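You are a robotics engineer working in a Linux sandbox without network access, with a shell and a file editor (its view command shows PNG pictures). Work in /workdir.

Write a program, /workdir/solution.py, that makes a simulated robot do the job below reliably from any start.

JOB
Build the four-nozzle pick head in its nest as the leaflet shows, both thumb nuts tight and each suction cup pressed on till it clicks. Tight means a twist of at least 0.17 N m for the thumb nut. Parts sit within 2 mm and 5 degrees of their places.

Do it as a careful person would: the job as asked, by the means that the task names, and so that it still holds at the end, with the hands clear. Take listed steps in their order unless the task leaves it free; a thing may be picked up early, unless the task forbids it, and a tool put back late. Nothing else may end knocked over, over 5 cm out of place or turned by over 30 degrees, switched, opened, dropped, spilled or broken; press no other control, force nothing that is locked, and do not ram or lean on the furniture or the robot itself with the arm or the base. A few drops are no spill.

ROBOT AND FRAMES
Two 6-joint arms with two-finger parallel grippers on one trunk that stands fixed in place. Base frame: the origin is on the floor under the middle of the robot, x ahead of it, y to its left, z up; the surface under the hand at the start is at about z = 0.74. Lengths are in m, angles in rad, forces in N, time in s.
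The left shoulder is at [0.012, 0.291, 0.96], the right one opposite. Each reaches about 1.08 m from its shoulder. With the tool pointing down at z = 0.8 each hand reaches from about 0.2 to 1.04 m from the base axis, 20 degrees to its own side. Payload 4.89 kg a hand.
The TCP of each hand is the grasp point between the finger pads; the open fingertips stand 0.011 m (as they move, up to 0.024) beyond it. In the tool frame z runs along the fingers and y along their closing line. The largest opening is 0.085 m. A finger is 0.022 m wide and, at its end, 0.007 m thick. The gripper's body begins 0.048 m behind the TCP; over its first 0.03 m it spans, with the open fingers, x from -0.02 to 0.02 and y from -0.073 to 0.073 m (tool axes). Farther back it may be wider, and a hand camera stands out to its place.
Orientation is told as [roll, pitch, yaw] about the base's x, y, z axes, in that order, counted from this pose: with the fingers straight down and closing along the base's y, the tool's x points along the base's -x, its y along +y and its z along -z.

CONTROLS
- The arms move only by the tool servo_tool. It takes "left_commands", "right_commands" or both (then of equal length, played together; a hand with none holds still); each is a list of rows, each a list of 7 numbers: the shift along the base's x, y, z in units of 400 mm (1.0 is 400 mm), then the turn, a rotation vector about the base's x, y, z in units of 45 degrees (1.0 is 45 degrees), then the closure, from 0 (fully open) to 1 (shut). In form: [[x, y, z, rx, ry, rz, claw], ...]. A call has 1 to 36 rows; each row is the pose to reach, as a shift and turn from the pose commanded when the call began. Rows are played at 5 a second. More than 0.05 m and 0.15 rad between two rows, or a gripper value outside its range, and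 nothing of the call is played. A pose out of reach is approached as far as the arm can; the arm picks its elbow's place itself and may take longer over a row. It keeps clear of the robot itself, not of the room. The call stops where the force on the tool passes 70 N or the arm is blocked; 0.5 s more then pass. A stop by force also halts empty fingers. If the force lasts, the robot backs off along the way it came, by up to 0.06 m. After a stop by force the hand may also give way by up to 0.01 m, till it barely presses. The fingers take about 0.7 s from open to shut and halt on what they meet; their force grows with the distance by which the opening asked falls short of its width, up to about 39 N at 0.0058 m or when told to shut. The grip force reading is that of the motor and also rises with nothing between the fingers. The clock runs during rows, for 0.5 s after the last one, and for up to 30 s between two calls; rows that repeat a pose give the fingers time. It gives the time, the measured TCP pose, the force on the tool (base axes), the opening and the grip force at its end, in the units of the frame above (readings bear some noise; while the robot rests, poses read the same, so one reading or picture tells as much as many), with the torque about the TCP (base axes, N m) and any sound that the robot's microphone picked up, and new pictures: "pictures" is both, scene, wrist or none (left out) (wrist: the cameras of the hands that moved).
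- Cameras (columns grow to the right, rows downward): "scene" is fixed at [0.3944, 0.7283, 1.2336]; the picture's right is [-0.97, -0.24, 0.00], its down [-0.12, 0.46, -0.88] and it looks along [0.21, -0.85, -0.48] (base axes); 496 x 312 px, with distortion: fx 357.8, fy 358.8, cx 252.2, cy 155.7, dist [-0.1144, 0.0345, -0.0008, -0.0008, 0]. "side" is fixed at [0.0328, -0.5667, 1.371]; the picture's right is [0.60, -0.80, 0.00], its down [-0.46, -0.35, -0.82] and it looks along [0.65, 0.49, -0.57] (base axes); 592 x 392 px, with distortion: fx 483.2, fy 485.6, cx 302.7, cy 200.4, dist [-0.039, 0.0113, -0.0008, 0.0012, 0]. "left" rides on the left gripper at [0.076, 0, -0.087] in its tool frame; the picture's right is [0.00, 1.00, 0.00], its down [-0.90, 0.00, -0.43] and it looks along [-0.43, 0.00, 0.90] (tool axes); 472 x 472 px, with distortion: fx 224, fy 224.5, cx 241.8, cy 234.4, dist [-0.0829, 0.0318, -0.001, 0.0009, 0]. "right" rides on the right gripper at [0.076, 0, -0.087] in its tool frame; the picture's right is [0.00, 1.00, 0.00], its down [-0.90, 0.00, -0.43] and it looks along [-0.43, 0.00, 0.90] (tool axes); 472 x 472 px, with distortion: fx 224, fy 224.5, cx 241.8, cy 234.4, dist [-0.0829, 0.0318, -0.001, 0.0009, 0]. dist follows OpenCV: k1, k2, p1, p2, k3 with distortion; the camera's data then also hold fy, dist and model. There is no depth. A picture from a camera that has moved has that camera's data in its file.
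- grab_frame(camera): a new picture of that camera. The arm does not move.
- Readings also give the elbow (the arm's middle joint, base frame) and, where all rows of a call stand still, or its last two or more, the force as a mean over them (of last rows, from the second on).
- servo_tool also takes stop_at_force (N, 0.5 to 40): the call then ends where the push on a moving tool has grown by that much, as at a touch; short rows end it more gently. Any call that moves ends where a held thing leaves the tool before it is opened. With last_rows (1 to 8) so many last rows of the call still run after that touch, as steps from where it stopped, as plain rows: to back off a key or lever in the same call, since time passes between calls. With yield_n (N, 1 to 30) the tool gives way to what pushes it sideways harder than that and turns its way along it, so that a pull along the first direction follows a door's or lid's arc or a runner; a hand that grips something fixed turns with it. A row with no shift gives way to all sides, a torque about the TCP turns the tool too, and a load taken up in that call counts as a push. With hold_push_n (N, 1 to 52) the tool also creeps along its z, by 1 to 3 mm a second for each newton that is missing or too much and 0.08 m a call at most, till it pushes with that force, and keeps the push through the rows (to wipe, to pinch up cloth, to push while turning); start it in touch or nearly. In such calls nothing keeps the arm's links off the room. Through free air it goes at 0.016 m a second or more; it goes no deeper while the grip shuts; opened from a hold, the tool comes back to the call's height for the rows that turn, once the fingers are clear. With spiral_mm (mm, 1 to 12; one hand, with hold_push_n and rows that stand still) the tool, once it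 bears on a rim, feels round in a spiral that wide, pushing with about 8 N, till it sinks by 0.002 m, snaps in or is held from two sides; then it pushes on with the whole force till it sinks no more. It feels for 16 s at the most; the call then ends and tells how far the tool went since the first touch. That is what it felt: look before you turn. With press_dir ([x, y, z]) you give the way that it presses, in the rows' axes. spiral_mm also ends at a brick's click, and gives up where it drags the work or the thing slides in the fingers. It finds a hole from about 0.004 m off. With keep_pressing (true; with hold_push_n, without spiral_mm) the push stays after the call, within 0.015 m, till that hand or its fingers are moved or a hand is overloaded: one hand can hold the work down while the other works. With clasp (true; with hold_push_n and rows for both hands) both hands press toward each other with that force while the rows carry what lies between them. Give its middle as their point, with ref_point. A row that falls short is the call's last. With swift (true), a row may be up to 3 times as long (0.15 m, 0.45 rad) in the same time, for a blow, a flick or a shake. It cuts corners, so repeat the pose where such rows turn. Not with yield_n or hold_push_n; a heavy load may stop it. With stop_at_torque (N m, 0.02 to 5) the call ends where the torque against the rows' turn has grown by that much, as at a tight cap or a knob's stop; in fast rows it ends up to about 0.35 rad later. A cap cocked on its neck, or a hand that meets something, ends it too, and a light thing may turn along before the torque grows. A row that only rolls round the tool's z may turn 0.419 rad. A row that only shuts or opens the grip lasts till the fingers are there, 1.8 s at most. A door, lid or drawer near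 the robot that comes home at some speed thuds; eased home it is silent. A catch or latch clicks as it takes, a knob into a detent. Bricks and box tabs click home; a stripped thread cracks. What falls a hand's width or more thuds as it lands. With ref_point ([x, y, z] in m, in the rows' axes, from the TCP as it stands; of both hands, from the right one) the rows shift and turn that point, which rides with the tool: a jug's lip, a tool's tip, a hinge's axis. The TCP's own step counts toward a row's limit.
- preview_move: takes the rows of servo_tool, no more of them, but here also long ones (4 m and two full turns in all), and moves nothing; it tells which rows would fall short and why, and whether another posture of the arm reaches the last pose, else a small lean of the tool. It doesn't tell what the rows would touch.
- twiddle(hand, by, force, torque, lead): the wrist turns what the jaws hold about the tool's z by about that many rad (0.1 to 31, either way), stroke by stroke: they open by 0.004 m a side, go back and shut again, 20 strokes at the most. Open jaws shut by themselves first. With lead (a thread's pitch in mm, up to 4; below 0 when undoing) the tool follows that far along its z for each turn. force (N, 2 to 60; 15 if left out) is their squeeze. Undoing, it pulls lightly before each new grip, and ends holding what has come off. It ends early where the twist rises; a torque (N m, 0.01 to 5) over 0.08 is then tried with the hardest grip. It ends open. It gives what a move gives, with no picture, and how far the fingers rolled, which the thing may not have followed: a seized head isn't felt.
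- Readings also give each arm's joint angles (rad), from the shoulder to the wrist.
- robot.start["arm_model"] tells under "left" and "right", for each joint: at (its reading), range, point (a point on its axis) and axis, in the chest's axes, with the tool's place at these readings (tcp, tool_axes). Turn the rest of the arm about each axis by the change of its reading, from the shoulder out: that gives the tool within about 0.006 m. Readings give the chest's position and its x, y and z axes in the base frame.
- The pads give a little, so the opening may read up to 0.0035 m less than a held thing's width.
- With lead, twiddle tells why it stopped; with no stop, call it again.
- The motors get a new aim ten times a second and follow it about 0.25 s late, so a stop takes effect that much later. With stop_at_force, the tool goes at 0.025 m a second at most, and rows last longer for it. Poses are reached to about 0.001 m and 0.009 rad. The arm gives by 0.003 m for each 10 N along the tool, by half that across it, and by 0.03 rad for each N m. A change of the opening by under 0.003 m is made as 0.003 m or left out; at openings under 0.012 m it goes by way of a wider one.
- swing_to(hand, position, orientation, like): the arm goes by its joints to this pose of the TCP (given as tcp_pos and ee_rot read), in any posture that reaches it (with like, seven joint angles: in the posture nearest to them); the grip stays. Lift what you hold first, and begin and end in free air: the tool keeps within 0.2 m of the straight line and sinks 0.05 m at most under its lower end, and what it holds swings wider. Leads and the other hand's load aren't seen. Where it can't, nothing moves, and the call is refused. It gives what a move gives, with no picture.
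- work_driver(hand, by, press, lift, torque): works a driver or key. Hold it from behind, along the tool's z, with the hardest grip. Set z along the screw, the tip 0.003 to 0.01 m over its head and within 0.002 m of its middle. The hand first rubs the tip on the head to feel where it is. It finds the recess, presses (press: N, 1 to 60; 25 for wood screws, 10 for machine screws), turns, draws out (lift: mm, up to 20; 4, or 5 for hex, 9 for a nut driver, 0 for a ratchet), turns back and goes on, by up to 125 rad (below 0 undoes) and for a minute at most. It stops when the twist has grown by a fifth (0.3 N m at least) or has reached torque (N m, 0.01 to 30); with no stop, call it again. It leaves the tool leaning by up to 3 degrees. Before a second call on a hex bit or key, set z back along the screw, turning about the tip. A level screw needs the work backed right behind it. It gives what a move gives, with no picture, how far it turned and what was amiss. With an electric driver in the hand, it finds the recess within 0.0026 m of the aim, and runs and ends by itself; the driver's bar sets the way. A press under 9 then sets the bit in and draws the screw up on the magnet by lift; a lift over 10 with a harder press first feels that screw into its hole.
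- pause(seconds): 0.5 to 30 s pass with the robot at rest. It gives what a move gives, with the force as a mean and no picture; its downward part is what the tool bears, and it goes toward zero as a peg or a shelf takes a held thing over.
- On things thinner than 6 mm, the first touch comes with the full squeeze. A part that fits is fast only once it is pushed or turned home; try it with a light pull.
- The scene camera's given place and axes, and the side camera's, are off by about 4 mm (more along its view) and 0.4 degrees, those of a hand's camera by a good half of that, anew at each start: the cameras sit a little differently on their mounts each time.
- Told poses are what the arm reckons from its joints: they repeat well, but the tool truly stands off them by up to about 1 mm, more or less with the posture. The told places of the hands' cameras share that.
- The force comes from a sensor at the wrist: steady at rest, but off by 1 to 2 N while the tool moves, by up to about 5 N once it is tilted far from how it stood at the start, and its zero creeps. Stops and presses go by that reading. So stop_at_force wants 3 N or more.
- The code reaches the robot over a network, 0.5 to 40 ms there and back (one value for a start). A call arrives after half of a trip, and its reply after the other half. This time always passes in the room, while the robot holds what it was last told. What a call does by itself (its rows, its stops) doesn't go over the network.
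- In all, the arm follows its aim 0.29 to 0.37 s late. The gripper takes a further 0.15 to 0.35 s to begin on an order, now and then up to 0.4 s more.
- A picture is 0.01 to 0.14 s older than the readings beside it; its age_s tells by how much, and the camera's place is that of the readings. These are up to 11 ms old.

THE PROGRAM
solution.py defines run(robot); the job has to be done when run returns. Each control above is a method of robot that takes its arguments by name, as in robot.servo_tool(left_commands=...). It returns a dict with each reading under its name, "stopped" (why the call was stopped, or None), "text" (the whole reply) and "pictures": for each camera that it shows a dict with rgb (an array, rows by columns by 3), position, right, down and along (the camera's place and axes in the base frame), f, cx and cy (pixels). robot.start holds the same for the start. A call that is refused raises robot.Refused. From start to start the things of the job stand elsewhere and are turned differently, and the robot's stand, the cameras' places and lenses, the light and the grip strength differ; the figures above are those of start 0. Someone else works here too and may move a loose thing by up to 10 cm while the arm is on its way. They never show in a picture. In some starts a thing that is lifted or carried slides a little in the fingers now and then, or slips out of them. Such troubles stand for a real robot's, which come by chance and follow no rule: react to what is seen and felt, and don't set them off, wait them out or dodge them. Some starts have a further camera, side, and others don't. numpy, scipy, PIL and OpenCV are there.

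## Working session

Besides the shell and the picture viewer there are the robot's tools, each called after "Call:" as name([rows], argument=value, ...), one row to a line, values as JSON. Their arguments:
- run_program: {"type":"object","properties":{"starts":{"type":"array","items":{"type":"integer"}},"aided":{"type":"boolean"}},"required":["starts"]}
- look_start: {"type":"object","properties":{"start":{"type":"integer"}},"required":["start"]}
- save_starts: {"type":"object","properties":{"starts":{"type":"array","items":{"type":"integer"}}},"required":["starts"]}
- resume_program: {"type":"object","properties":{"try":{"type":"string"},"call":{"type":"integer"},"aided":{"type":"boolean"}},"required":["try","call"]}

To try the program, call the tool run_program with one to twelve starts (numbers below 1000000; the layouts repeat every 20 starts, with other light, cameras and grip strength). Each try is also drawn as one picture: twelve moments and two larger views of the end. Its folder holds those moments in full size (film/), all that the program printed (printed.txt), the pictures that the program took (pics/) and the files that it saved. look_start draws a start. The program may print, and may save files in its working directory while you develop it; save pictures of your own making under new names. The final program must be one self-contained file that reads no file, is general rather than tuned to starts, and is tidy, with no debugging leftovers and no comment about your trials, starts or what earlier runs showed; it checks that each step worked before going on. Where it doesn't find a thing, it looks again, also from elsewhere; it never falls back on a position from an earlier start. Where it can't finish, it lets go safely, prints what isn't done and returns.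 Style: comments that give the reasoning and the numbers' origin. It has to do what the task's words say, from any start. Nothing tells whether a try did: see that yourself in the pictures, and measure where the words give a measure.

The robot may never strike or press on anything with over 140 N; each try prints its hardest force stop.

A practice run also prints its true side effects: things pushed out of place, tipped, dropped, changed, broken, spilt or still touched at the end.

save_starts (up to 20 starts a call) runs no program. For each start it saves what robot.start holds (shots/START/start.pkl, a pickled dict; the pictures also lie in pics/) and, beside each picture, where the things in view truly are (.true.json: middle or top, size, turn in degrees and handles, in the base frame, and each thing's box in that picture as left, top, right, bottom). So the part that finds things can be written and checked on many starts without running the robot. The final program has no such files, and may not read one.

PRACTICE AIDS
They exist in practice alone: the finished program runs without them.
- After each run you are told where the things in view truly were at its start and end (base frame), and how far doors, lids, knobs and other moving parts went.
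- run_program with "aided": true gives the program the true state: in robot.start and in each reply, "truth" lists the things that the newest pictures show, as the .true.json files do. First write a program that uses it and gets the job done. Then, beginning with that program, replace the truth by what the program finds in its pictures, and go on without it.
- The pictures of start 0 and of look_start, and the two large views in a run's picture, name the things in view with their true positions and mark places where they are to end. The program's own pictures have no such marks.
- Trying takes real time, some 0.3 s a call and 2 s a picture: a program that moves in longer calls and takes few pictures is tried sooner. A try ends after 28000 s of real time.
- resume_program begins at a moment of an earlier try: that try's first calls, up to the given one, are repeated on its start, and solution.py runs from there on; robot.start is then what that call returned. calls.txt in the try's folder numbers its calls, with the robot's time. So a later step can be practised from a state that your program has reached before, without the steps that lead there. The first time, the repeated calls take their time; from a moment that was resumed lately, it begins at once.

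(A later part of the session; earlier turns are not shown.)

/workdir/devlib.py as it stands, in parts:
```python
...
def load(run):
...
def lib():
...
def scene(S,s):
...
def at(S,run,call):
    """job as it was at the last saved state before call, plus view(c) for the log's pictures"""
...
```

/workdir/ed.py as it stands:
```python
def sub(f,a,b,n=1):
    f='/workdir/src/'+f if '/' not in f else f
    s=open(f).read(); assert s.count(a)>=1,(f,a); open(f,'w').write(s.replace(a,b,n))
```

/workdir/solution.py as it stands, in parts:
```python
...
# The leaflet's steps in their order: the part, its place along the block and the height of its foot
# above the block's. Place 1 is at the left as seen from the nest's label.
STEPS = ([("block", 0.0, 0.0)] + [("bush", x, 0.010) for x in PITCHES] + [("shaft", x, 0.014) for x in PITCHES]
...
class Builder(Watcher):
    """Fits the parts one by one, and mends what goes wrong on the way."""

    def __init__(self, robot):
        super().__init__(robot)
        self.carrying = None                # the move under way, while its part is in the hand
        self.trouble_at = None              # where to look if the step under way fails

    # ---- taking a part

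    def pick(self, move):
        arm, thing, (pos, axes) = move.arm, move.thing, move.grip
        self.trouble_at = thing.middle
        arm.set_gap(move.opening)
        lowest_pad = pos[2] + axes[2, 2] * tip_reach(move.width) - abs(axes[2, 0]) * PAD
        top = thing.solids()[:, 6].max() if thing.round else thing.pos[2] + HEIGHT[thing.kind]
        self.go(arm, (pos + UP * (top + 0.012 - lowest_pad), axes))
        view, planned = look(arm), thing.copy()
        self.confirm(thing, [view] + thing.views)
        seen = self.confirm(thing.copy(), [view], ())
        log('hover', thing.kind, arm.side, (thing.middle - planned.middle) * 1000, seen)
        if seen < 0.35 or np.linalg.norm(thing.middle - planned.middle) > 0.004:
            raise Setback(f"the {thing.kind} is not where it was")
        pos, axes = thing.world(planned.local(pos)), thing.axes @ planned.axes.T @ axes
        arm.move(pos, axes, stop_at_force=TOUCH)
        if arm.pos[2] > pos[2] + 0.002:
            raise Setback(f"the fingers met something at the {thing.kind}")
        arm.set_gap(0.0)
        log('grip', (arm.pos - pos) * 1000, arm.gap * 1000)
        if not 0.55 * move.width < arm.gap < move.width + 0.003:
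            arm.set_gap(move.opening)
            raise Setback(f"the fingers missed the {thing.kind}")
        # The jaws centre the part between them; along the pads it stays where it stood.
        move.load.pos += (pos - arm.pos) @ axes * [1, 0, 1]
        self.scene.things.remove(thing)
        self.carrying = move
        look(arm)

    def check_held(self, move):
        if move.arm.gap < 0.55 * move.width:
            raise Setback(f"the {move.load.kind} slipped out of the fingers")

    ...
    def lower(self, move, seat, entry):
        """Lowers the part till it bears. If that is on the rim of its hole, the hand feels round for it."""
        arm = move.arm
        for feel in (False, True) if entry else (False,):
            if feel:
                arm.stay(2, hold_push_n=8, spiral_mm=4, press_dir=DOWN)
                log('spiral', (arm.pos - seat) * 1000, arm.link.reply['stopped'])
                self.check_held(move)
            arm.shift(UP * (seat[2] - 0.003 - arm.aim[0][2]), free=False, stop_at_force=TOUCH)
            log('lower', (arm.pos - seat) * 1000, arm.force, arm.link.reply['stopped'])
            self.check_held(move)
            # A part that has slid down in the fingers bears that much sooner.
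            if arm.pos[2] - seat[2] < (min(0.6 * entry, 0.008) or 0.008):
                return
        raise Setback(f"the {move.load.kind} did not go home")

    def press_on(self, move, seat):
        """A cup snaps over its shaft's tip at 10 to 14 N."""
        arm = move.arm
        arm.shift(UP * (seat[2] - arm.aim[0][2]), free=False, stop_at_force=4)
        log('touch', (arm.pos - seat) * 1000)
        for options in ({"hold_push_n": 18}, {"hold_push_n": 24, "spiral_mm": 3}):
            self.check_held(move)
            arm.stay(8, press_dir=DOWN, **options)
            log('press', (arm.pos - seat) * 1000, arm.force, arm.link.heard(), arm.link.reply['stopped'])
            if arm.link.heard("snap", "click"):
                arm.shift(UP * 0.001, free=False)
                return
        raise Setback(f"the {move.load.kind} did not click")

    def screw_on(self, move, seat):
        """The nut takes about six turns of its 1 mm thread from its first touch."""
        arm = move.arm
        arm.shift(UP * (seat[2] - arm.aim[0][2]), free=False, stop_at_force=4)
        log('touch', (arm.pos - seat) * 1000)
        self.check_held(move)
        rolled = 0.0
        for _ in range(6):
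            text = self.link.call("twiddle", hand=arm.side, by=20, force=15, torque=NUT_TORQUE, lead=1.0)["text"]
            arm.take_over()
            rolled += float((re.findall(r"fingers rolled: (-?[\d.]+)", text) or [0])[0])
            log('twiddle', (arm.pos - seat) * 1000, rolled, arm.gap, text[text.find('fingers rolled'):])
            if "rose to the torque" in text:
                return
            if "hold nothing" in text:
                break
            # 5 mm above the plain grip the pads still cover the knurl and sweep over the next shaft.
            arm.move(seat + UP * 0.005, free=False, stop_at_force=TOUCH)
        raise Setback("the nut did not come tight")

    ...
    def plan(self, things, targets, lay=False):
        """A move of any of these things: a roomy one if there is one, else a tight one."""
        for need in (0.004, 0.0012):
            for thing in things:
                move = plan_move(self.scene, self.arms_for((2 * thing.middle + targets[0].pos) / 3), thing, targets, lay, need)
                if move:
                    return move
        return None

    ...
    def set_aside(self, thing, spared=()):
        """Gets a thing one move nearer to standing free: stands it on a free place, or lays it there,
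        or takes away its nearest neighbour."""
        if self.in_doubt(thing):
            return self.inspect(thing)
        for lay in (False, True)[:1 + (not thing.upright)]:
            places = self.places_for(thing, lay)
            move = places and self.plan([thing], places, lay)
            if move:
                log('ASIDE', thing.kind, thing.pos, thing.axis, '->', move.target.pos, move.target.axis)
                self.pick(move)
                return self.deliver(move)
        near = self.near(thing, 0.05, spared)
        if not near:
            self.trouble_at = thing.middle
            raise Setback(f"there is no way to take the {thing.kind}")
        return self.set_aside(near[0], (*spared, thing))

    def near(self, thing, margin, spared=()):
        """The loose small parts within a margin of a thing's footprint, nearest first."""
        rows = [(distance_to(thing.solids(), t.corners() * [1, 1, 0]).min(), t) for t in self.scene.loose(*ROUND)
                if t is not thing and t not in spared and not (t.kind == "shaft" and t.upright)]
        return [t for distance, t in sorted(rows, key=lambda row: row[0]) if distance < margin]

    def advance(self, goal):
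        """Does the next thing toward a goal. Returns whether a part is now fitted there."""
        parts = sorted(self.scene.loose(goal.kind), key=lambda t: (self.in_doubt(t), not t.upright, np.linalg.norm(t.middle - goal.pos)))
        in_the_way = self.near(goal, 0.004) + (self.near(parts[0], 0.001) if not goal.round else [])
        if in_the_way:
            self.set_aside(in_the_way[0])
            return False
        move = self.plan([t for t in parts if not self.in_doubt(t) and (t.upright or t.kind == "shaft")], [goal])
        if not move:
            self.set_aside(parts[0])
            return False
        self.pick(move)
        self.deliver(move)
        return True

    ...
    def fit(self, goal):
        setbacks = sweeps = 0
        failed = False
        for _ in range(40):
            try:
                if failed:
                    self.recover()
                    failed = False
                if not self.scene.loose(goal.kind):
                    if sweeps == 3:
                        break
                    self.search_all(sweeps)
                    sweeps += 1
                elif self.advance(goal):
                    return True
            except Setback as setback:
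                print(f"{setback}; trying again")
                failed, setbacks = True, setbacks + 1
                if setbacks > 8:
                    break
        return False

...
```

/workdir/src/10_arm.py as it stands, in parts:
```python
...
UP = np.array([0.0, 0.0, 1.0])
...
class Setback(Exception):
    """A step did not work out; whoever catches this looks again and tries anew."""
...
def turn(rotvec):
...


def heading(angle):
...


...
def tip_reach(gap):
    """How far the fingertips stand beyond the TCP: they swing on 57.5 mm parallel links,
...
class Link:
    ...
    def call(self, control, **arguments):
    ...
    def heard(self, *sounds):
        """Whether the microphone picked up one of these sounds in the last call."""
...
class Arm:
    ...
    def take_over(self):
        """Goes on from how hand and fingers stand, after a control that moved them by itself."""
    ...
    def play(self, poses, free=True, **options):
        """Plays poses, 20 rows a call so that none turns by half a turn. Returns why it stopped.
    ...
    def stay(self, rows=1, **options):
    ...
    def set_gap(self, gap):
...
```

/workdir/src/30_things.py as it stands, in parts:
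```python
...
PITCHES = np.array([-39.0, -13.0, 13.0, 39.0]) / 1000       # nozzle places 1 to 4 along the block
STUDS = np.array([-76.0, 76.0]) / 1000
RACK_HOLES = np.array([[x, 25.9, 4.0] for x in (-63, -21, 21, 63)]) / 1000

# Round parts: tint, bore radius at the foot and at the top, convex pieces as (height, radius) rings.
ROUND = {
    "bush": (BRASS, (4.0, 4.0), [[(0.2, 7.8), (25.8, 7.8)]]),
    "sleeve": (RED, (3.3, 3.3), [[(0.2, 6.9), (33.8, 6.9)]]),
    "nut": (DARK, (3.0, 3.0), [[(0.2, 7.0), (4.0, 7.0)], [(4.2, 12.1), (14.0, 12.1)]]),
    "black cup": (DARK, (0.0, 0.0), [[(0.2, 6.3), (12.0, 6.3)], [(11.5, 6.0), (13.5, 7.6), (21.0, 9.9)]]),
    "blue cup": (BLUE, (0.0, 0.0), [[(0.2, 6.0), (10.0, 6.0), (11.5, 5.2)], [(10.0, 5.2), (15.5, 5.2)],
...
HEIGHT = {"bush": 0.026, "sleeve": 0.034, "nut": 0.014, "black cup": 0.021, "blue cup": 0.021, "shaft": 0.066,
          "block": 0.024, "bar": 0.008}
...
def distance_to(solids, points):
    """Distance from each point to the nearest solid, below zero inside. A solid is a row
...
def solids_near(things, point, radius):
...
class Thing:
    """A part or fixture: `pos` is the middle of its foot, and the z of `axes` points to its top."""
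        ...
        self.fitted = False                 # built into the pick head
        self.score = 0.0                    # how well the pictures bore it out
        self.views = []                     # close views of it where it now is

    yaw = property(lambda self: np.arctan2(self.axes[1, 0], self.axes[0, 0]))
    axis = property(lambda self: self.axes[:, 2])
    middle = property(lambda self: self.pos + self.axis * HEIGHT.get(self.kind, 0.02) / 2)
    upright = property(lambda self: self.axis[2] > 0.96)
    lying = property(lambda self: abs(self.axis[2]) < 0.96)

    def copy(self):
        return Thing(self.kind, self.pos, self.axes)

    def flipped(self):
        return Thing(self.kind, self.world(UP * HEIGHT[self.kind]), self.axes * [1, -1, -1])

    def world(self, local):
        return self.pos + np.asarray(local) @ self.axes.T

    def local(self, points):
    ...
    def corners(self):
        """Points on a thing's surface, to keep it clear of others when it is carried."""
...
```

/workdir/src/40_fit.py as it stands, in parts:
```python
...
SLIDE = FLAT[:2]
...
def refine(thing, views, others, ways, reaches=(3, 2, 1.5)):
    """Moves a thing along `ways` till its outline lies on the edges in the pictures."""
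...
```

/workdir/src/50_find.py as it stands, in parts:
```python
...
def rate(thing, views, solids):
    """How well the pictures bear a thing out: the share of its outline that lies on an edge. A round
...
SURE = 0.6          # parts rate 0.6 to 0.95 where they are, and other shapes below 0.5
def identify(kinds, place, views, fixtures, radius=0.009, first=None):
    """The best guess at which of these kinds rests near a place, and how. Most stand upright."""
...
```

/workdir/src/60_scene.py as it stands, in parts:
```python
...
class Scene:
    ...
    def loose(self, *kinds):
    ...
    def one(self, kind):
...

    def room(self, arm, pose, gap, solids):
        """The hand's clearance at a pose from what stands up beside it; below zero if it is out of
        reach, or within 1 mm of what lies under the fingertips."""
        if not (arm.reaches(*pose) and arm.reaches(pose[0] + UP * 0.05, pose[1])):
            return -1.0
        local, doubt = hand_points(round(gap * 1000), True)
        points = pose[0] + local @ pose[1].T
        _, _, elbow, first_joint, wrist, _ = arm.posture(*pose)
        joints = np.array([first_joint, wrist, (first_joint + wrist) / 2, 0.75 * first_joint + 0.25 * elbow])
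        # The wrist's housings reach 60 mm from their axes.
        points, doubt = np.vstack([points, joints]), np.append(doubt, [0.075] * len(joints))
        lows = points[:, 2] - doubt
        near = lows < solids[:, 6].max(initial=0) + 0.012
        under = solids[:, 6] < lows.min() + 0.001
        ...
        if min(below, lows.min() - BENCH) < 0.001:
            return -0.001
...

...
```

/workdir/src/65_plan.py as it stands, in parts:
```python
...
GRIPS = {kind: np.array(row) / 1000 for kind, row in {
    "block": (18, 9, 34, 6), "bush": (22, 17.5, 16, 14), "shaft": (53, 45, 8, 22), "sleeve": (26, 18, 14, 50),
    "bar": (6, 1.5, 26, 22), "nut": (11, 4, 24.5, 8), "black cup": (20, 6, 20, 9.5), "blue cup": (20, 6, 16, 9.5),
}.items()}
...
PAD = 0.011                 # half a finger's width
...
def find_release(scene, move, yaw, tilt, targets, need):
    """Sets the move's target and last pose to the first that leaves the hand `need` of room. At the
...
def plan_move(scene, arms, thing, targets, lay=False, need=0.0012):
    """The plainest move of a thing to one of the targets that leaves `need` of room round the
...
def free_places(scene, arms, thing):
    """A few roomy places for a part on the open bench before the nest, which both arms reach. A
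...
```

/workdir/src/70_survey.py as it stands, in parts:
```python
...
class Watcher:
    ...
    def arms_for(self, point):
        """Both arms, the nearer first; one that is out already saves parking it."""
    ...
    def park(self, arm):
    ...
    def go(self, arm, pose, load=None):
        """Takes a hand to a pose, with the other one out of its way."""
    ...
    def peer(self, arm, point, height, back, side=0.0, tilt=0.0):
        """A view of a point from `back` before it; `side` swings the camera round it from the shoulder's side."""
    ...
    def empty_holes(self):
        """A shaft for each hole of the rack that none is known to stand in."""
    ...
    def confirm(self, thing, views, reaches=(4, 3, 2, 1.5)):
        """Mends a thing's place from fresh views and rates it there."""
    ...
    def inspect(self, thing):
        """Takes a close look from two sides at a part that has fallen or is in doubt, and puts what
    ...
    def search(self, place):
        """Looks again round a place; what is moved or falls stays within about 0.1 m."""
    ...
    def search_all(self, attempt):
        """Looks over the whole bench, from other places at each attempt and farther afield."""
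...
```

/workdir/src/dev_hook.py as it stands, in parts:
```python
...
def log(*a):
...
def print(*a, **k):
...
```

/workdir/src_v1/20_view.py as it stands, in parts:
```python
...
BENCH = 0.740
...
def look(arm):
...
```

```bash
cd /workdir && cat runs/013_start9/dev.txt | cut -c1-170 | head -150; cat t8.py t13.py t14.py
```

```text
#49 13s survey nest 0.68 rack 0.97 shaft rack 0.87 block 0.94 bar 0.96 shaft 0.75 shaft 0.79 shaft 0.71 shaft 0.66 black cup 0.97 blue cup 0.97 black cup 0.96 nut 0.96 bl
#49 13s ==== STEP 0 block 49
#52 13s hover block left [-0.11 -0.062 0] 0.96
#54 13s grip [0.375 0.305 0.164] 34.1
#57 14s local [-0.299 0.094 0]
#59 14s lower [0.395 -0.038 0.1] [0 0.3 -2.1] stopped in row 1 (left hand): touch
#62 14s placed block [0.01 -0.02 0] 0.962
#62 14s ==== STEP 1 bush 62
#65 14s hover bush left [-0.335 0.015 0] 0.866
#67 14s grip [-0.208 0.052 0.788] 16.1
#70 14s local [-0.015 0.016 0]
#72 14s lower [0.06 -0.211 -0.1] [-0.3 -0.4 1.2] stopped in row 1 (left hand): touch
#75 14s placed bush [-0.077 -0.223 0] 0.899
#75 14s ==== STEP 2 bush 75
#79 14s hover bush left [0.007 -0.343 0] 0.813
#81 14s grip [-0.052 0.488 -0.107] 15.6
#85 14s local [0.494 0.03 0]
#87 14s lower [-0.088 -0.499 3.8] [-0.1 -0.3 1] stopped in row 1 (left hand): touch
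#90 14s placed bush [0.171 0.238 0] 0.88
#90 14s ==== STEP 3 bush 90
#93 14s hover bush left [0.452 -0.146 0] 0.897
#95 14s grip [-0.129 0.068 -0.512] 16.1
#98 15s local [0.533 -0.045 0]
#100 15s lower [0.646 -0.465 12.7] [-0.6 -0.2 -0.2] stopped in row 1 (left hand): touch
#101 15s spiral [-2.054 0.335 0.3] stopped in row 2 (left hand): it sank and bears again, or is held from two sides; the commanded pose is now the measured one
#102 15s lower [-1.954 0.335 0.1] [0.4 -0.6 0.3] stopped in row 1 (left hand): touch
#105 15s placed bush [-0.367 0.191 0] 0.889
#105 15s ==== STEP 4 bush 105
#108 15s hover bush left [0.345 -0.23 0] 0.906
#110 15s grip [0.488 -0.446 0.088] 15.6
#112 15s PRINT the left hand was stopped: stopped in row 9 (left hand): the held thing left the tool; the commanded pose is now the measured one; trying again
#124 15s hover bush left [0.291 -0.207 0] 0.915
#126 15s grip [-0.271 0.019 -0.112] 15.6
#129 16s local [-0.251 0.598 0]
#131 16s lower [-0.104 0.241 -0.1] [0 -0.5 0.2] stopped in row 1 (left hand): touch
#134 16s placed bush [-0.297 0.822 0] 0.887
#134 16s ==== STEP 5 shaft 134
#137 16s hover shaft left [-0.187 0.458 0] 0.596
#139 16s grip [0.585 -0.143 0.268] 7.9
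#142 16s local [-0.046 0.912 0]
#144 16s lower [0.29 -0.31 -0.1] [0.3 0.4 0.8] stopped in row 1 (left hand): touch
#147 16s placed shaft [-0.403 -0.748 0] 0.712
#147 16s ==== STEP 6 shaft 147
#150 16s hover shaft left [0.047 0.546 0] 0.649
#152 16s grip [-0.439 -0.307 0.368] 7.9
#155 16s local [0.02 0.702 0]
#157 16s lower [0.39 0.363 -0.1] [0.1 -0.2 0.9] stopped in row 1 (left hand): touch
#160 16s placed shaft [0.373 0.962 0] 0.721
#160 16s ==== STEP 7 shaft 160
#163 16s hover shaft left [-0.116 0.33 0] 0.669
#165 16s grip [0.426 0.014 0.168] 7.9
#168 16s local [-0.171 0.776 0]
#170 16s lower [0.049 0.368 0.1] [-0.2 -0.3 0.5] stopped in row 1 (left hand): touch
#173 16s placed shaft [-0.488 -0.317 0] 0.662
#173 16s ==== STEP 8 shaft 173
#177 17s inspect shaft [0.709 0.207 0.758] [0 0 1] 0.424
#206 18s hover shaft left [-0.437 -0.572 0] 0.707
#208 18s grip [-0.161 -0.107 0.168] 7.9
#211 18s local [-0.639 0.43 0]
#213 18s lower [0.184 -0.366 0.1] [-0.3 -0.1 0.2] stopped in row 1 (left hand): touch
#216 18s placed shaft [-0.797 1.145 0] 0.798
#216 18s ==== STEP 9 sleeve 216
#219 18s hover sleeve left [-0.218 0.596 0] 0.918
#221 18s grip [0.007 0.052 -0.143] 14.1
#224 18s local [-0.307 0.355 0]
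#226 18s lower [-0.002 -0.149 -0.1] [-0.6 0 -0.1] stopped in row 2 (left hand): touch
#229 18s placed sleeve [-0.371 0.328 0] 0.848
#229 18s ==== STEP 10 sleeve 229
#233 19s hover sleeve right [-0.114 0.291 0] 0.891
#235 19s grip [0.128 0.121 -0.06] 13.6
#238 19s local [-0.267 0.142 0]
#240 19s lower [0.157 0.171 -0.2] [-0.2 0.6 2.1] stopped in row 2 (right hand): touch
#243 19s placed sleeve [0.025 0.425 0] 0.883
#243 19s ==== STEP 11 bar 243
#247 19s hover bar left [0.394 -0.272 0] 0.967
#249 19s grip [-0.142 -0.138 -0.792] 26
#252 19s local [0.723 -2.793 0]
#254 19s lower [0.872 0.38 14.9] [0 0 -1.2] stopped in row 1 (left hand): touch
#255 19s spiral [-8.228 1.48 1.9] None
#256 19s lower [-7.728 1.38 1.5] [1.6 -1.2 -1] stopped in row 1 (left hand): touch
#259 19s placed bar [0.677 0.779 0] 0.737
#259 19s ==== STEP 12 nut 259
#262 19s hover nut left [0.05 -0.304 0] 0.939
#264 19s grip [0.03 -0.326 -0.483] 24.9
#267 19s local [0.809 0.384 0]
#269 19s touch [-0.718 -0.299 6.3]
#270 20s twiddle [-0.518 0.001 5] 17.1 0.0376 fingers rolled: 17.104 / strokes: 6
#272 20s twiddle [-0.418 0.401 3.1] 32.8 0.0376 fingers rolled: 15.708 / strokes: 6
#274 20s twiddle [-0.818 0.201 5] 38.3 0.0376 fingers rolled: 5.445 / strokes: 5 / stopped: the twist at the wrist rose to the torque asked for
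#277 20s placed nut [0.837 0.454 0] 0.771
#277 20s ==== STEP 13 nut 277
#281 20s hover nut right [-0.143 0.093 0] 0.879
#283 20s grip [0.23 -0.213 -0.1] 24.9
#286 20s local [0.269 1.528 0]
#288 20s touch [0.02 -0.452 6.1]
#289 20s twiddle [-0.28 -1.252 4.7] 19.5 0.0376 fingers rolled: 19.548 / strokes: 7
#291 20s twiddle [-0.58 -0.752 3.6] 35.3 0.0376 fingers rolled: 15.708 / strokes: 6
#293 20s twiddle [-0.58 -1.152 4.6] 37.6 0.0376 fingers rolled: 2.374 / strokes: 4 / stopped: the twist at the wrist rose to the torque asked for
#296 20s placed nut [-0.025 -0.314 0] 0.838
#296 20s ==== STEP 14 black cup 296
#299 21s hover black cup right [-0.241 -0.513 0] 0.967
#301 21s grip [-0.057 0.165 0.387] 16.5
#304 21s local [0.22 0.153 0]
#306 21s touch [0.415 0.517 8.4]
#307 21s press [0.515 0.617 0.1] [0.1 -1.4 17.2] False None
#311 21s placed black cup [0.043 -0.174 0] 0.871
#311 21s ==== STEP 15 black cup 311
#314 21s hover black cup right [0.177 -0.367 0] 0.95
#316 21s grip [0.066 0.971 0.387] 16.1
#319 21s local [0.263 0.449 0]
#321 21s touch [-0.592 0.214 7.2]
#322 21s press [-0.192 0.514 -0.1] [-3.7 -2.7 18.4] False None
#326 21s placed black cup [0.191 -0.229 0] 0.835
#326 21s ==== STEP 16 blue cup 326
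#329 21s hover blue cup right [0.024 -0.348 0] 0.931
#331 21s grip [-0.335 -0.046 0.472] 15.2
#334 21s local [-0.06 2.216 0]
#336 21s touch [0.362 -0.22 6.8]
#337 21s press [0.762 0.28 -0.5] [-1.9 -3.2 19.1] False None
#341 21s placed blue cup [1.181 -0.89 0] 0.248
#341 21s ==== STEP 17 blue cup 341
#347 22s hover blue cup left [-0.164 0.299 0] 0.951
#349 22s grip [0.017 0.151 -0.012] 14.7
#352 22s local [-0.645 1.025 0]
#354 22s touch [0.291 0.183 8.5]
#355 22s press [0.991 -0.317 -0.3] [-2 1 16.7] False None
#359 22s placed blue cup [-0.138 0.875 0] 0.472
#361 22s PRINT left [] cpu 22 clock 818
# offline planner test: walk through the job on the surveyed scenes with ideal execution
from devlib import *
import sys,time
S=lib(); S.log=lambda *a:None; S.keep=lambda j:0
for s in map(int,sys.argv[1:]):
    link,arms,views,known=scene(S,s); leaf=known.pop()
    job=S.Builder(link.robot); job.link=link; job.arms=list(arms.values()); sc=job.scene; sc.leaflet=leaf; sc.things=known
    x=known[0].pos[0]; job.area=np.array([x-0.38,-0.56]),np.array([x+0.24,0.52])
    t0=time.time(); job.take_stock(views,*job.area); sc.note_strangers(S.Mosaic(views,S.BENCH+0.01,(x-0.38,-0.7),(x+0.3,0.6))); t1=time.time()
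    out=[]
    def insp(t): t.views=[1]
    def pick(m): sc.things.remove(m.thing)
    def deliver(m):
        m.target.score=1; sc.things.append(m.target); t1=np.degrees(np.arcsin(-m.grip[1][2,0])); t2=np.degrees(np.arcsin(-m.axes[2,0]))
        out.append('%s%s:%s%s%s'%('' if m.target.fitted else '*',m.thing.kind[:3],m.arm.side[0],'(%d>%d%s)'%(round(t1),round(t2),'' if m.target.upright else ' lay w%d'%(m.width*1000)) if abs(t1)+abs(t2)>1 or not m.target.upright else '','!' if m.opening-m.width<0.008 else ''))
    def search(*a): raise SystemExit('search '+str(out))
    job.inspect,job.pick,job.deliver,job.search,job.search_all=insp,pick,deliver,search,search
    try: r=job.build()
    except SystemExit as e: r=e
    print(s,len(sc.things),'%.0f+%.0fs'%(t1-t0,time.time()-t1),r,' '.join(out))
import re,sys
for run in sys.argv[1:]:
    print('==',run); o=''
    for l in open(f'runs/{run}/dev.txt'):
        m=re.match(r'#(\d+) \d+s (\w+) ?(.*)',l); v=re.search(r'\[([^\]]*)\]',l)
        if not m: continue
        f=lambda:' '.join('%5.1f'%float(x) for x in v[1].split())
        if m[2]=='hover': o='%-4s %-16s hov %s %s'%(m[1],re.match(r'.*? (left|right)',m[3])[0],f()[:11],l.split()[-1][:4])
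        if m[2]=='grip': o+=' | grip %s'%f()
        if m[2] in('local',): o+=' | loc %s'%f()[:11]
        if m[2] in('lower','touch','spiral') : o+=' | %s %s'%(m[2][:2],f())
        if m[2]=='placed' and 'loc' in o: print(o,'| placed',f()[:11],l.split()[-1][:4])
from devlib import *
import re,sys
S=lib()
for run in sys.argv[1:]:
    print('==',run); loc=False; est=None
    for l in open(f'runs/{run}/dev.txt'):
        m=re.match(r'#(\d+) \d+s (\w+) ?(.*)',l)
        if not m: continue
        c=int(m[1])
        if m[2]=='hover': loc=False
        if m[2]=='local': loc=True
        if m[2]=='placed' and loc:
            job,views,L=at(S,run,c+2); sc=job.scene; fit=[t for t in sc.things if t.fitted]
            if not fit or fit[-1].kind not in m[3]: continue
            t=fit[-1]; v=views(c,c)[0]; b=sc.one('block')
            q=S.refine(b.copy(),[v],S.solids_near([x for x in sc.things if x is not b],b.pos,0.15),S.FLAT); d=q.pos-b.pos
            if not sc.one('bar').fitted: est=d if est is None else (est+d)/2
            sol=S.solids_near([x for x in sc.things if x is not t],t.pos,0.12); o=[]
            for dz in(0,2,4,6,9,13): o.append(S.rate(S.Thing(t.kind,t.pos+est+S.UP*dz/1000,t.axes),[v],sol))
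            print(c,'%-9s %-5s'%(t.kind,v.arm.side),(d*1000).round(2)[:2],'%.4f'%(q.yaw-b.yaw),np.round(o,2))
```

View /workdir/start0/pics/000_scene.png

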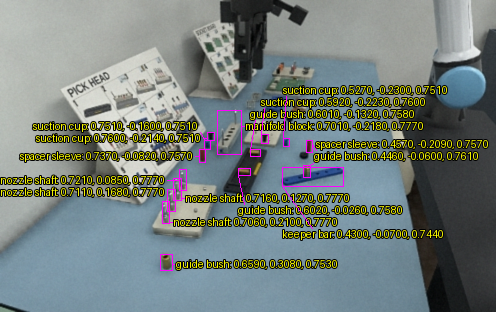

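```bash
cd /workdir && grep -h "PRINT" runs/013_start*/dev.txt | cut -c1-200; cat t11.py; cat tx.py; ls runs; python3 t14.py 013_start1 | head -30
```

```text
#361 23s PRINT left [] cpu 23 clock 826
#139 17s PRINT the left hand was stopped: stopped in row 8 (left hand): the held thing left the tool; the commanded pose is now the measured one; trying again
#297 23s PRINT the right hand was stopped: stopped in row 5 (right hand): the held thing left the tool; the commanded pose is now the measured one; trying again
#480 30s PRINT left [] cpu 30 clock 970
#138 24s PRINT there is no way to take the bush; trying again
#146 29s PRINT there is no way to take the bush; trying again
#154 34s PRINT there is no way to take the bush; trying again
#162 40s PRINT there is no way to take the bush; trying again
#170 44s PRINT there is no way to take the bush; trying again
#178 48s PRINT there is no way to take the bush; trying again
#186 53s PRINT there is no way to take the bush; trying again
#198 58s PRINT there is no way to take the bush; trying again
#210 64s PRINT there is no way to take the bush; trying again
#211 64s PRINT left [('bush', np.float64(0.039), 0.01), ('shaft', np.float64(-0.039), 0.014), ('shaft', np.float64(-0.013), 0.014), ('shaft', np.float64(0.013), 0.014), ('shaft', np.float64(0.039), 0.
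#112 15s PRINT the left hand was stopped: stopped in row 9 (left hand): the held thing left the tool; the commanded pose is now the measured one; trying again
#361 22s PRINT left [] cpu 22 clock 818
from devlib import *
import sys
S=lib(); rows=[]
for s in (0,1,2,3,4,5,6,8,11,14,15,16):
    link,arms,views,known=scene(S,s); known.pop(); rack=[k for k in known if k.kind=='shaft rack'][0]
    for lab in('parts','neg'):
        for k in pickle.load(open(f'v/{lab}{s}.pkl','rb'))+[('shaft',rack.world(h)) for h in S.RACK_HOLES]*(lab=='parts'):
            t=S.Thing(*k); vs=S.best_views(views,t.middle); sol=S.solids_near(known,t.middle,0.1)
            rows.append((t.kind,lab,s,S.rate(t,vs,sol),t.lying,t.middle))
for kind in('bush','sleeve','nut','black cup','blue cup','shaft'):
    P=[r for r in rows if r[0]==kind and r[1]=='parts']; print('==',kind,'median %.2f'%np.median([r[3] for r in P]))
    for l in (sorted(P,key=lambda r:r[3])[:6],sorted([r for r in rows if r[0]==kind and r[1]=='neg'],key=lambda r:-r[3])[:6]): print('  ',' '.join('%d:%.2f%s(%.2f,%.2f)'%(r[2],r[3],'L'*int(r[4]),*r[5][:2]) for r in l))
from devlib import *
import sys
L=load(sys.argv[1]); lo,hi=map(int,sys.argv[2].split('-'))
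for c in range(lo,hi+1):
    n,kw,o=L[c]
    if 'clock' not in o: print(c,n); continue
    side='left' if 'left_commands' in kw or kw.get('hand')=='left' or kw.get('camera')=='left' else 'right'
    t=o['text'].split('\n'); i=[k for k,l in enumerate(t) if l.startswith('chest axes')][0]
    print(c,n[:5],o['clock'],side[0],len(kw.get(side+'_commands',[])),{k:v for k,v in kw.items() if 'commands' not in k},o[side+'_tcp_pos'],o[side+'_ee_rot'],'F',o[side+'_contact_force'],'T',o[side+'_wrist_torque'],o[side+'_finger_gap'],' / '.join(t[i+1:])[:260])
    if len(sys.argv)>3 and isinstance(o.get('truth'),list): print('     ',[(x['name'][:8],x['centre'],x['tilt'],x['yaw']) for x in o['truth'] if sys.argv[3] in x['name']])
002_start0
003_start0
004_start0
005_start0
006_start0
006_start1
006_start11
006_start14
006_start15
006_start16
006_start2
006_start3
006_start4
006_start5
006_start6
006_start8
007_start9
008_start9
009_start9
010_start9
011_start9
012_start9
013_start0
013_start1
013_start15
013_start9
== 013_start1
73 block     left  [-0.22  0.07] -0.0022 [0.95 0.7  0.45 0.33 0.14 0.05]
86 bush      left  [-0.18  0.13] -0.0023 [0.88 0.55 0.33 0.39 0.32 0.35]
99 bush      left  [ 0.02 -0.27] -0.0024 [0.82 0.52 0.34 0.33 0.31 0.44]
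192 bush      left  [-0.2   0.36] -0.0027 [0.86 0.53 0.3  0.27 0.25 0.29]
222 bush      right [-0.2  -0.32] -0.0014 [0.72 0.58 0.36 0.28 0.18 0.36]
237 shaft     left  [-0.14  0.26] 0.0030 [0.53 0.58 0.62 0.64 0.51 0.47]
250 shaft     left  [0.13 0.21] 0.0015 [0.72 0.76 0.71 0.64 0.49 0.58]
263 shaft     left  [-0.21  0.25] -0.0022 [0.69 0.72 0.66 0.65 0.43 0.41]
276 shaft     left  [-0.45 -0.12] -0.0023 [0.64 0.6  0.55 0.47 0.35 0.35]
289 sleeve    left  [0.85 0.26] 0.0099 [0.59 0.49 0.34 0.3  0.23 0.29]
336 sleeve    right [ 0.47 -0.59] -0.0020 [0.85 0.64 0.47 0.44 0.34 0.33]
350 bar       left  [ 0.63 -0.  ] 0.0009 [0.64 0.54 0.4  0.36 0.3  0.15]
368 nut       left  [-0.41  0.9 ] -0.0070 [0.63 0.49 0.29 0.23 0.28 0.18]
387 nut       right [-0.45  0.29] 0.0017 [0.83 0.48 0.27 0.21 0.25 0.12]
402 black cup right [-0.03  0.12] 0.0054 [0.66 0.41 0.25 0.24 0.16 0.06]
417 black cup right [ 0.09 -0.01] 0.0071 [0.64 0.4  0.23 0.25 0.13 0.04]
432 blue cup  right [-0.02  0.12] 0.0028 [0.13 0.07 0.01 0.07 0.05 0.04]
478 blue cup  right [ 0.35 -0.02] 0.0024 [0.26 0.25 0.24 0.2  0.13 0.1 ]
```

```bash
cd /workdir && python3 t11.py; grep -h inspect runs/013_start*/dev.txt | cut -c1-120
```

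```text
== bush median 0.82
   0:0.62L(0.60,-0.03) 0:0.63L(0.60,-0.13) 0:0.63(0.45,-0.06) 14:0.70L(0.65,-0.04) 3:0.71L(0.46,0.04) 16:0.75(0.75,-0.00)
   1:0.49L(0.60,-0.59) 2:0.48L(0.65,-0.59) 15:0.47L(0.60,-0.59) 3:0.41L(0.60,-0.64) 11:0.37L(0.75,-0.52) 14:0.33L(0.65,-0.64)
== sleeve median 0.87
   4:0.67(0.72,-0.36) 3:0.75(0.57,-0.19) 4:0.78(0.75,-0.11) 16:0.78(0.84,-0.50) 0:0.80(0.46,-0.21) 16:0.80(0.85,-0.41)
   
== nut median 0.89
   8:0.54(0.66,0.04) 6:0.65(0.61,-0.09) 16:0.67L(0.61,-0.12) 4:0.80(0.70,-0.17) 1:0.81(0.51,0.04) 3:0.84(0.73,-0.31)
   4:0.47L(0.24,0.51) 3:0.41L(0.24,0.52) 14:0.40L(0.29,0.52) 15:0.40L(0.78,0.16) 6:0.36L(0.23,0.47) 11:0.36L(0.83,-0.55)
== black cup median 0.92
   1:0.58(0.61,0.05) 14:0.73(0.66,0.04) 3:0.79(0.41,-0.25) 1:0.80(0.43,0.01) 3:0.82(0.66,-0.38) 8:0.85(0.50,0.09)
   3:0.42L(0.55,0.53) 15:0.40L(0.78,0.15) 2:0.38L(0.67,-0.06) 3:0.37L(0.59,-0.11) 16:0.36L(0.70,0.42) 14:0.35L(0.65,-0.05)
== blue cup median 0.88
   4:0.55L(0.67,-0.17) 1:0.68L(0.66,-0.15) 15:0.82L(0.65,0.01) 0:0.82(0.75,-0.16) 14:0.82(0.55,-0.12) 1:0.85(0.53,-0.06)
   3:0.45L(0.59,-0.53) 2:0.45L(0.65,-0.42) 5:0.44L(0.69,-0.58) 0:0.43L(0.63,-0.52) 3:0.42L(0.63,-0.47) 14:0.42L(0.64,-0.53)
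== shaft median 0.70
   5:0.58(0.64,0.09) 5:0.58(0.62,0.06) 3:0.59(0.51,0.08) 3:0.60(0.51,0.12) 1:0.63(0.63,0.21) 1:0.64(0.63,0.25)
   
#55 14s inspect bush [0.588 -0.133 0.757] [0.994 0.019 0.108] 0.689
#70 15s inspect bush [0.615 -0.027 0.759] [-0.999 0.04 -0.002] 0.63
#139 17s inspect bush [0.519 0.065 0.747] [-1 -0.017 0.016] 0.929
#105 16s inspect bush [0.664 0.088 0.747] [-0.998 0.056 0.038] 0.78
#120 17s inspect bush [0.449 0.113 0.748] [0.866 0.5 -0.002] 0.852
#153 18s inspect bush [0.529 0.049 0.747] [-0.288 0.957 0.028] 0.713
#168 19s inspect bush [0.465 0.108 0.746] [-0.27 0.963 0.02] 0.816
#197 21s inspect bush [0.602 -0.18 0.757] [0.746 0.666 0.005] 0.793
#311 24s inspect sleeve [0.412 -0.11 0.747] [-0.983 -0.182 0.017] 0.88
#436 28s inspect blue cup [0.651 -0.156 0.748] [0.962 0.273 -0.002] 0.571
#451 29s inspect blue cup [0.496 -0.084 0.748] [0.874 -0.484 0.046] 0.757
#108 16s inspect bush [0.59 -0.087 0.758] [0 0 1] 0
#138 20s inspect bush [0.538 -0.428 0.756] [0.061 0.986 -0.157] 0.71
#198 55s inspect bush [0.512 -0.518 0.748] [-0.15 0.989 0.013] 0.73
#210 60s inspect bush [0.512 -0.518 0.747] [-0.145 0.988 0.049] 0.699
#177 17s inspect shaft [0.709 0.207 0.758] [0 0 1] 0.424
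```

```bash
cd /workdir && cp -r src src_v2 && cat > src/80_job.py <<'EOF'


# ---------------------------------------------------------------- building the pick head

# The leaflet's steps in their order: the part, its place along the block and the height of its foot
# above the block's. Place 1 is at the left as seen from the nest's label.
STEPS = ([("block", 0.0, 0.0)] + [("bush", x, 0.010) for x in PITCHES] + [("shaft", x, 0.014) for x in PITCHES]
         + [("sleeve", x, 0.024) for x in STUDS] + [("bar", 0.0, 0.058)] + [("nut", x, 0.066) for x in STUDS]
         + [("black cup", x, 0.0705) for x in PITCHES[::2]] + [("blue cup", x, 0.0705) for x in PITCHES[1::2]])
NEST_FLOOR = 0.010
TOUCH = 5.0                 # N: well above the force sensor's error in motion
SLIP = 0.008                # a part may hang this much lower in the fingers than it was taken
CUP_PUSH = 20.0             # N: a cup snaps on at 10 to 14
NUT_TORQUE = 0.25           # N m: the 0.17 asked for, with a margin
THREAD, CHAMFER = 0.0064, 0.0016    # a nut sinks over its stud's chamfer, then runs down the thread
DOWN = [0.0, 0.0, -1.0]

# Where to feel for a hole, as shift and twist. The chamfers catch about 1 mm, so the rings overlap.
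TAPS = ([(np.zeros(3), 0.0)] * 2 + [(0.0012 * heading(a), 0.0) for a in np.radians([0, 180, 60, 240, 120, 300])]
        + [(np.zeros(3), twist) for twist in (0.012, -0.012)]
        + [(0.0022 * heading(a), 0.0) for a in np.radians([30, 90, 150, 210, 270, 330])])


class Builder(Watcher):
    """Fits the parts one by one, and mends what goes wrong on the way."""

    def __init__(self, robot):
        super().__init__(robot)
        self.carrying = None                # the move under way, while its part is in the hand
        self.trouble = None                 # the kind of part to look for if a step fails, and where

    # ---- taking a part

    def pick(self, move):
        arm, thing, (pos, axes) = move.arm, move.thing, move.grip
        self.trouble = thing.kind, thing.middle
        arm.set_gap(move.opening)
        lowest_pad = pos[2] + axes[2, 2] * tip_reach(move.width) - abs(axes[2, 0]) * PAD
        top = thing.solids()[:, 6].max() if thing.round else thing.pos[2] + HEIGHT[thing.kind]
        self.go(arm, (pos + UP * (top + 0.012 - lowest_pad), axes))
        # A last look from just above, as someone may have moved it meanwhile.
        view, planned = look(arm), thing.copy()
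        self.confirm(thing, [view] + thing.views)
        seen = self.confirm(thing.copy(), [view], ())
        log('hover', thing.kind, arm.side, (thing.middle - planned.middle) * 1000, seen)
        if seen < 0.3 or np.linalg.norm(thing.middle - planned.middle) > 0.004:
            raise Setback(f"the {thing.kind} is not where it was")
        pos, axes = thing.world(planned.local(pos)), thing.axes @ planned.axes.T @ axes
        arm.move(pos, axes, stop_at_force=TOUCH)
        if arm.pos[2] > pos[2] + 0.002:
            raise Setback(f"the fingers met something at the {thing.kind}")
        arm.set_gap(0.0)
        log('grip', (arm.pos - pos) * 1000, arm.gap * 1000)
        # The pads give up to 3.5 mm, and a cup's rubber gives too.
        if not move.width - 0.0055 < arm.gap < move.width + 0.003:
            arm.set_gap(max(move.opening, arm.gap + 0.004))
            raise Setback(f"the fingers missed the {thing.kind}")
        # The jaws centre the part between them; along the pads it stays where it stood.
        move.load.pos += (pos - arm.pos) @ axes * [1, 0, 1]
        self.scene.things.remove(thing)
        self.carrying = move

    def holding(self, move):
        return move.arm.closure == 1 and move.arm.gap > 0.55 * move.width

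    def check_held(self, move):
        if not self.holding(move):
            raise Setback(f"the {move.load.kind} slipped out of the fingers")

    # ---- leaving it

    def deliver(self, move):
        arm, target = move.arm, move.target
        entry = GRIPS[target.kind][3] if target.fitted else RACK_DEPTH * target.racked
        self.go(arm, (move.release[0] + UP * (entry + 0.012), move.axes), move.load)
        self.check_held(move)
        if target.fitted and target.kind == "nut":
            self.lower(move, CHAMFER, THREAD)
            self.screw_on(move)
        elif target.fitted and "cup" in target.kind:
            self.press_on(move)
        else:
            self.lower(move, entry)
        self.let_go(move)
        self.scene.things.append(target)
        self.trouble = target.kind, target.middle
        self.check_placed(move)

    def tap(self, move, taps, height=0.0):
        """Lowers the part till it bears, at one place after another round its own. Yields each time
        how far it still is from `height` above its seat."""
        arm, (seat, axes) = move.arm, move.release
        for k, (shift, twist) in enumerate(taps):
            place, turned = seat + shift + UP * (height - 0.003), turn(UP * twist) @ axes
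            lifted = arm.aim[0] + UP * 0.003
            across = [(lifted, arm.aim_axes)] + [(np.append(place[:2], lifted[2]), turned)] * 2
            arm.play(across * (k > 0) + [(place, turned)], free=False, stop_at_force=TOUCH)
            log('tap', (arm.pos - seat) * 1000, arm.force, arm.link.reply['stopped'])
            self.check_held(move)
            yield arm.pos[2] - seat[2] - height

    def lower(self, move, entry, height=0.0):
        """Lets the part sink by `entry` into its hole, or stands it on the bench. As it may have slid
        in the fingers, it also counts as in where it sinks below the rim felt beside that place."""
        rim = entry
        for short in self.tap(move, TAPS if entry else TAPS[:1], height):
            if short < SLIP and (short < rim - 0.45 * entry or not entry):
                return
            rim = max(rim, short)
        if not move.target.fitted:
            self.scene.avoid(move.target.middle)
        raise Setback(f"the {move.load.kind} did not go home")

    def press_on(self, move):
        """Presses a cup over its shaft's tip till it is heard to snap."""
        arm = move.arm
        for _ in self.tap(move, TAPS[:8]):
            arm.stay(8, hold_push_n=CUP_PUSH, press_dir=DOWN)
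            log('press', (arm.pos - move.release[0]) * 1000, arm.force, self.link.heard("snap"), self.link.reply['stopped'])
            snapped = self.link.heard("snap", "click")
            arm.shift(UP * (0.001 if snapped else 0.004), free=False)
            if snapped:
                return
        raise Setback(f"the {move.load.kind} did not click")

    def twiddle(self, arm, **options):
        """Returns how far the fingers rolled and what was told."""
        text = self.link.call("twiddle", hand=arm.side, force=15, **options)["text"]
        arm.take_over()
        log('twiddle', arm.pos * 1000, arm.gap, text[text.find('fingers rolled'):])
        return float((re.findall(r"fingers rolled: (-?[\d.]+)", text) or [0])[0]), text

    def screw_on(self, move):
        """Runs the nut down its 1 mm thread, which takes about 38 rad, and tightens it."""
        arm, seat = move.arm, move.release[0]
        total, tight = 0.0, False
        while total < 90 and not tight:
            rolled, text = self.twiddle(arm, by=20, torque=NUT_TORQUE, lead=1.0)
            total, tight = total + max(rolled, 1.0), "rose to the torque" in text
            if "hold nothing" in text:
                raise Setback("the nut fell off its stud")
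            if not tight:
                # 5 mm above the plain grip the pads still cover the knurl and sweep over the next shaft.
                arm.move(seat + UP * 0.005, free=False, stop_at_force=TOUCH)
        if tight and total > 28:
            return
        # It bound early or never took the thread: undo it, which ends with the nut in the fingers.
        for _ in range(5):
            self.twiddle(arm, by=-20, torque=2 * NUT_TORQUE, lead=-1.0)
            if arm.gap < move.width + 0.003:
                arm.set_gap(0.0)
                break
        raise Setback("the nut did not run down and come tight")

    def let_go(self, move):
        move.arm.set_gap(max(move.opening, move.arm.gap))
        self.carrying = None

    def check_placed(self, move):
        """Lifts the hand off the part and makes sure from pictures that it is where it belongs. Nuts
        and cups have proved it already, by the torque and the snap."""
        arm, target = move.arm, move.target
        arm.shift(UP * max(target.round * (target.solids()[:, 6].max() + 0.03 - arm.aim[0][2]), 0.03), 0.6)
        if target.fitted and (target.kind == "nut" or "cup" in target.kind):
            return
        view = look(arm)
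        if not target.fitted:
            self.confirm(target, [view])
            log('placed', target.kind, target.pos, target.score)
            return
        if target.kind in ("block", "bush", "shaft"):
            self.follow_block(view, 1.0 if target.kind == "block" else 0.5)
        if self.rise_of(target, [view], 0.45) == 0:
            return
        rise = self.rise_of(target, [self.peer(arm, target.middle, 0.13, 0.09, side) for side in (-0.6, 0.6)], 0.3)
        if rise != 0:
            target.fitted, target.pos = False, target.pos + UP * (rise or 0)
            raise Setback(f"the {target.kind} does not sit in its place")

    def follow_block(self, view, share):
        """The block has some play in the nest, and the arm stands up to 1 mm off its readings, so the
        head's place is kept up to date from the views taken right over it."""
        block, head = self.scene.one("block"), [t for t in self.scene.things if t.fitted]
        solids = solids_near([t for t in self.scene.things if t is not block], block.pos, 0.15)
        shift = np.clip(refine(block.copy(), [view], solids, SLIDE).pos - block.pos, -0.001, 0.001)
        log('follow', shift * 1000)
        for thing in head:
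            thing.pos = thing.pos + share * shift

    def rise_of(self, part, views, need):
        """How far above its seat the views show a part, or None if they don't show it."""
        solids = solids_near([t for t in self.scene.things if t is not part], part.middle, 0.12)
        rises = np.linspace(0, GRIPS[part.kind][3], 1 + int(GRIPS[part.kind][3] / 0.003))
        scores = np.array([rate(Thing(part.kind, part.pos + UP * rise, part.axes), views, solids) for rise in rises])
        log('seated', part.kind, np.round(scores, 2)[:8])
        # A slim part looks much the same a little higher, so the seat has the benefit of the doubt.
        best = np.argmax(scores - 0.15 * (rises > 0))
        return rises[best] if scores[best] > need else None

    # ---- getting parts ready

    def plan(self, things, targets, lay=False):
        """A move of any of these things: a roomy one if there is one, else a tight one."""
        for need in (0.004, 0.0012):
            for thing in things:
                move = plan_move(self.scene, self.arms_for((2 * thing.middle + targets[0].pos) / 3), thing, targets, lay, need)
                if move:
                    return move
        return None

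    def places_for(self, thing, lay=False):
        return self.empty_holes() if thing.kind == "shaft" and not lay else free_places(self.scene, self.arms, thing)

    def in_doubt(self, thing):
        return thing.round and not (thing.views or thing.racked) and (thing.score < SURE or not thing.upright)

    def set_aside(self, thing, spared=()):
        """Gets a thing one move nearer to standing free: stands it on a free place, or lays it there,
        or takes away its nearest neighbour."""
        if self.in_doubt(thing):
            return self.inspect(thing)
        for lay in (False, True)[:1 + (thing.round and not thing.upright)]:
            places = self.places_for(thing, lay)
            move = places and self.plan([thing], places, lay)
            if move:
                log('ASIDE', thing.kind, thing.pos, thing.axis, '->', move.target.pos, move.target.axis)
                self.pick(move)
                return self.deliver(move)
        near = self.near(thing, 0.05, spared)
        if not near:
            self.trouble = thing.kind, thing.middle
            raise Setback(f"there is no way to take the {thing.kind}")
        return self.set_aside(near[0], (*spared, thing))

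    def near(self, thing, margin, spared=()):
        """The loose small parts within a margin of a thing's footprint, nearest first."""
        rows = [(distance_to(thing.solids(), t.corners() * [1, 1, 0]).min(), t) for t in self.scene.loose(*ROUND)
                if t is not thing and t not in spared and not t.racked]
        return [t for distance, t in sorted(rows, key=lambda row: row[0]) if distance < margin]

    def advance(self, goal):
        """Does the next thing toward a goal. Returns whether a part is now fitted there."""
        parts = sorted(self.scene.loose(goal.kind),
                       key=lambda t: (self.in_doubt(t), not t.upright, np.linalg.norm(t.middle - goal.pos)))
        in_the_way = self.near(goal, 0.004) + (self.near(parts[0], 0.001) if not goal.round else [])
        if in_the_way:
            self.set_aside(in_the_way[0])
            return False
        # A fallen shaft can't be stood on the bench first, so it may go straight in.
        ready = [t for t in parts if not self.in_doubt(t) and (t.axis[2] > 0.999 or t.kind == "shaft")]
        move = self.plan(ready, [goal])
        if not move:
            self.set_aside(parts[0])
            return False
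        self.pick(move)
        self.deliver(move)
        return True

    def put_down(self):
        """Leaves what a hand still holds on a free place. Returns whether that was possible."""
        move = self.carrying
        if not (move and self.holding(move)):
            return False
        yaw, tilt = np.arctan2(*-move.axes[1::-1, 0]), np.arcsin(-move.axes[2, 0])
        for targets in (self.places_for(move.thing), free_places(self.scene, self.arms, move.thing)):
            if find_release(self.scene, move, yaw, tilt, targets, 0.002):
                self.deliver(move)
                return True
        return False

    def recover(self):
        """After a setback: frees the hand, then looks where it went wrong, and all over if need be."""
        if self.put_down():
            return
        if self.carrying:
            self.trouble = self.carrying.load.kind, self.carrying.arm.pos
            self.let_go(self.carrying)
        if self.trouble:
            kind, place = self.trouble
            self.search(place, kind)
            if self.missing(kind):
                self.search_all(0, kind)

    def fit(self, kind, x, z):
        """Carries out one step of the leaflet. Returns whether it is done."""
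        setbacks = sweeps = 0
        failed = False
        for _ in range(40):
            nest = self.scene.one("nest")
            foot = nest.world(UP * NEST_FLOOR) if kind == "block" else self.scene.one("block").pos
            goal = Thing(kind, foot + nest.axes @ [x, 0, z], nest.axes)
            goal.fitted = True
            try:
                if failed:
                    self.recover()
                    failed = False
                if not self.scene.loose(kind):
                    if sweeps == 3:
                        break
                    sweeps += 1
                    self.search_all(sweeps, kind)
                elif self.advance(goal):
                    return True
            except Setback as setback:
                print(f"{setback}; trying again")
                failed, setbacks = True, setbacks + 1
                if setbacks > 8:
                    break
        return False

    def withdraw(self):
        for arm in self.arms:
            self.park(arm)
EOF
python3 - <<'EOF'
from ed import sub
sub('30_things.py','''    lying = property(lambda self: abs(self.axis[2]) < 0.96)
''','''    lying = property(lambda self: abs(self.axis[2]) < 0.96)
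    racked = property(lambda self: self.kind == "shaft" and self.upright)    # it can't stand by itself
''')
sub('30_things.py','''(-63, -21, 21, 63)]) / 1000
''','''(-63, -21, 21, 63)]) / 1000
RACK_DEPTH = 0.014
''')
sub('60_scene.py','''    def room(self''','''    def avoid(self, place):
        """Marks a place where something unseen was felt."""
        self.strange = np.vstack([self.strange, [place[0], place[1], 0, 0, 0, 0.015, BENCH + 0.03]])

    def room(self''')
EOF
python3 - <<'EOF'
from devlib import *
S=lib()
for c in (138,198,210):
    job,views,L=at(S,'013_start15',c); vs=views(c-3,c)
    p={138:[0.538,-0.428,0.756],198:[0.512,-0.518,0.748],210:[0.512,-0.518,0.748]}[c]
    f=S.identify(['bush'],np.array(p)+[0,0.013,0],vs,[t for t in job.scene.things if not t.round]); print(c,len(vs),f.middle,f.score)
EOF
```

```text
138 2 [ 0.5387 -0.4154  0.7574] 0.1934977176731635
198 2 [ 0.5083 -0.4958  0.7484] 0.26382837844340157
210 2 [ 0.5158 -0.5089  0.7528] 0.18462385739897486
```

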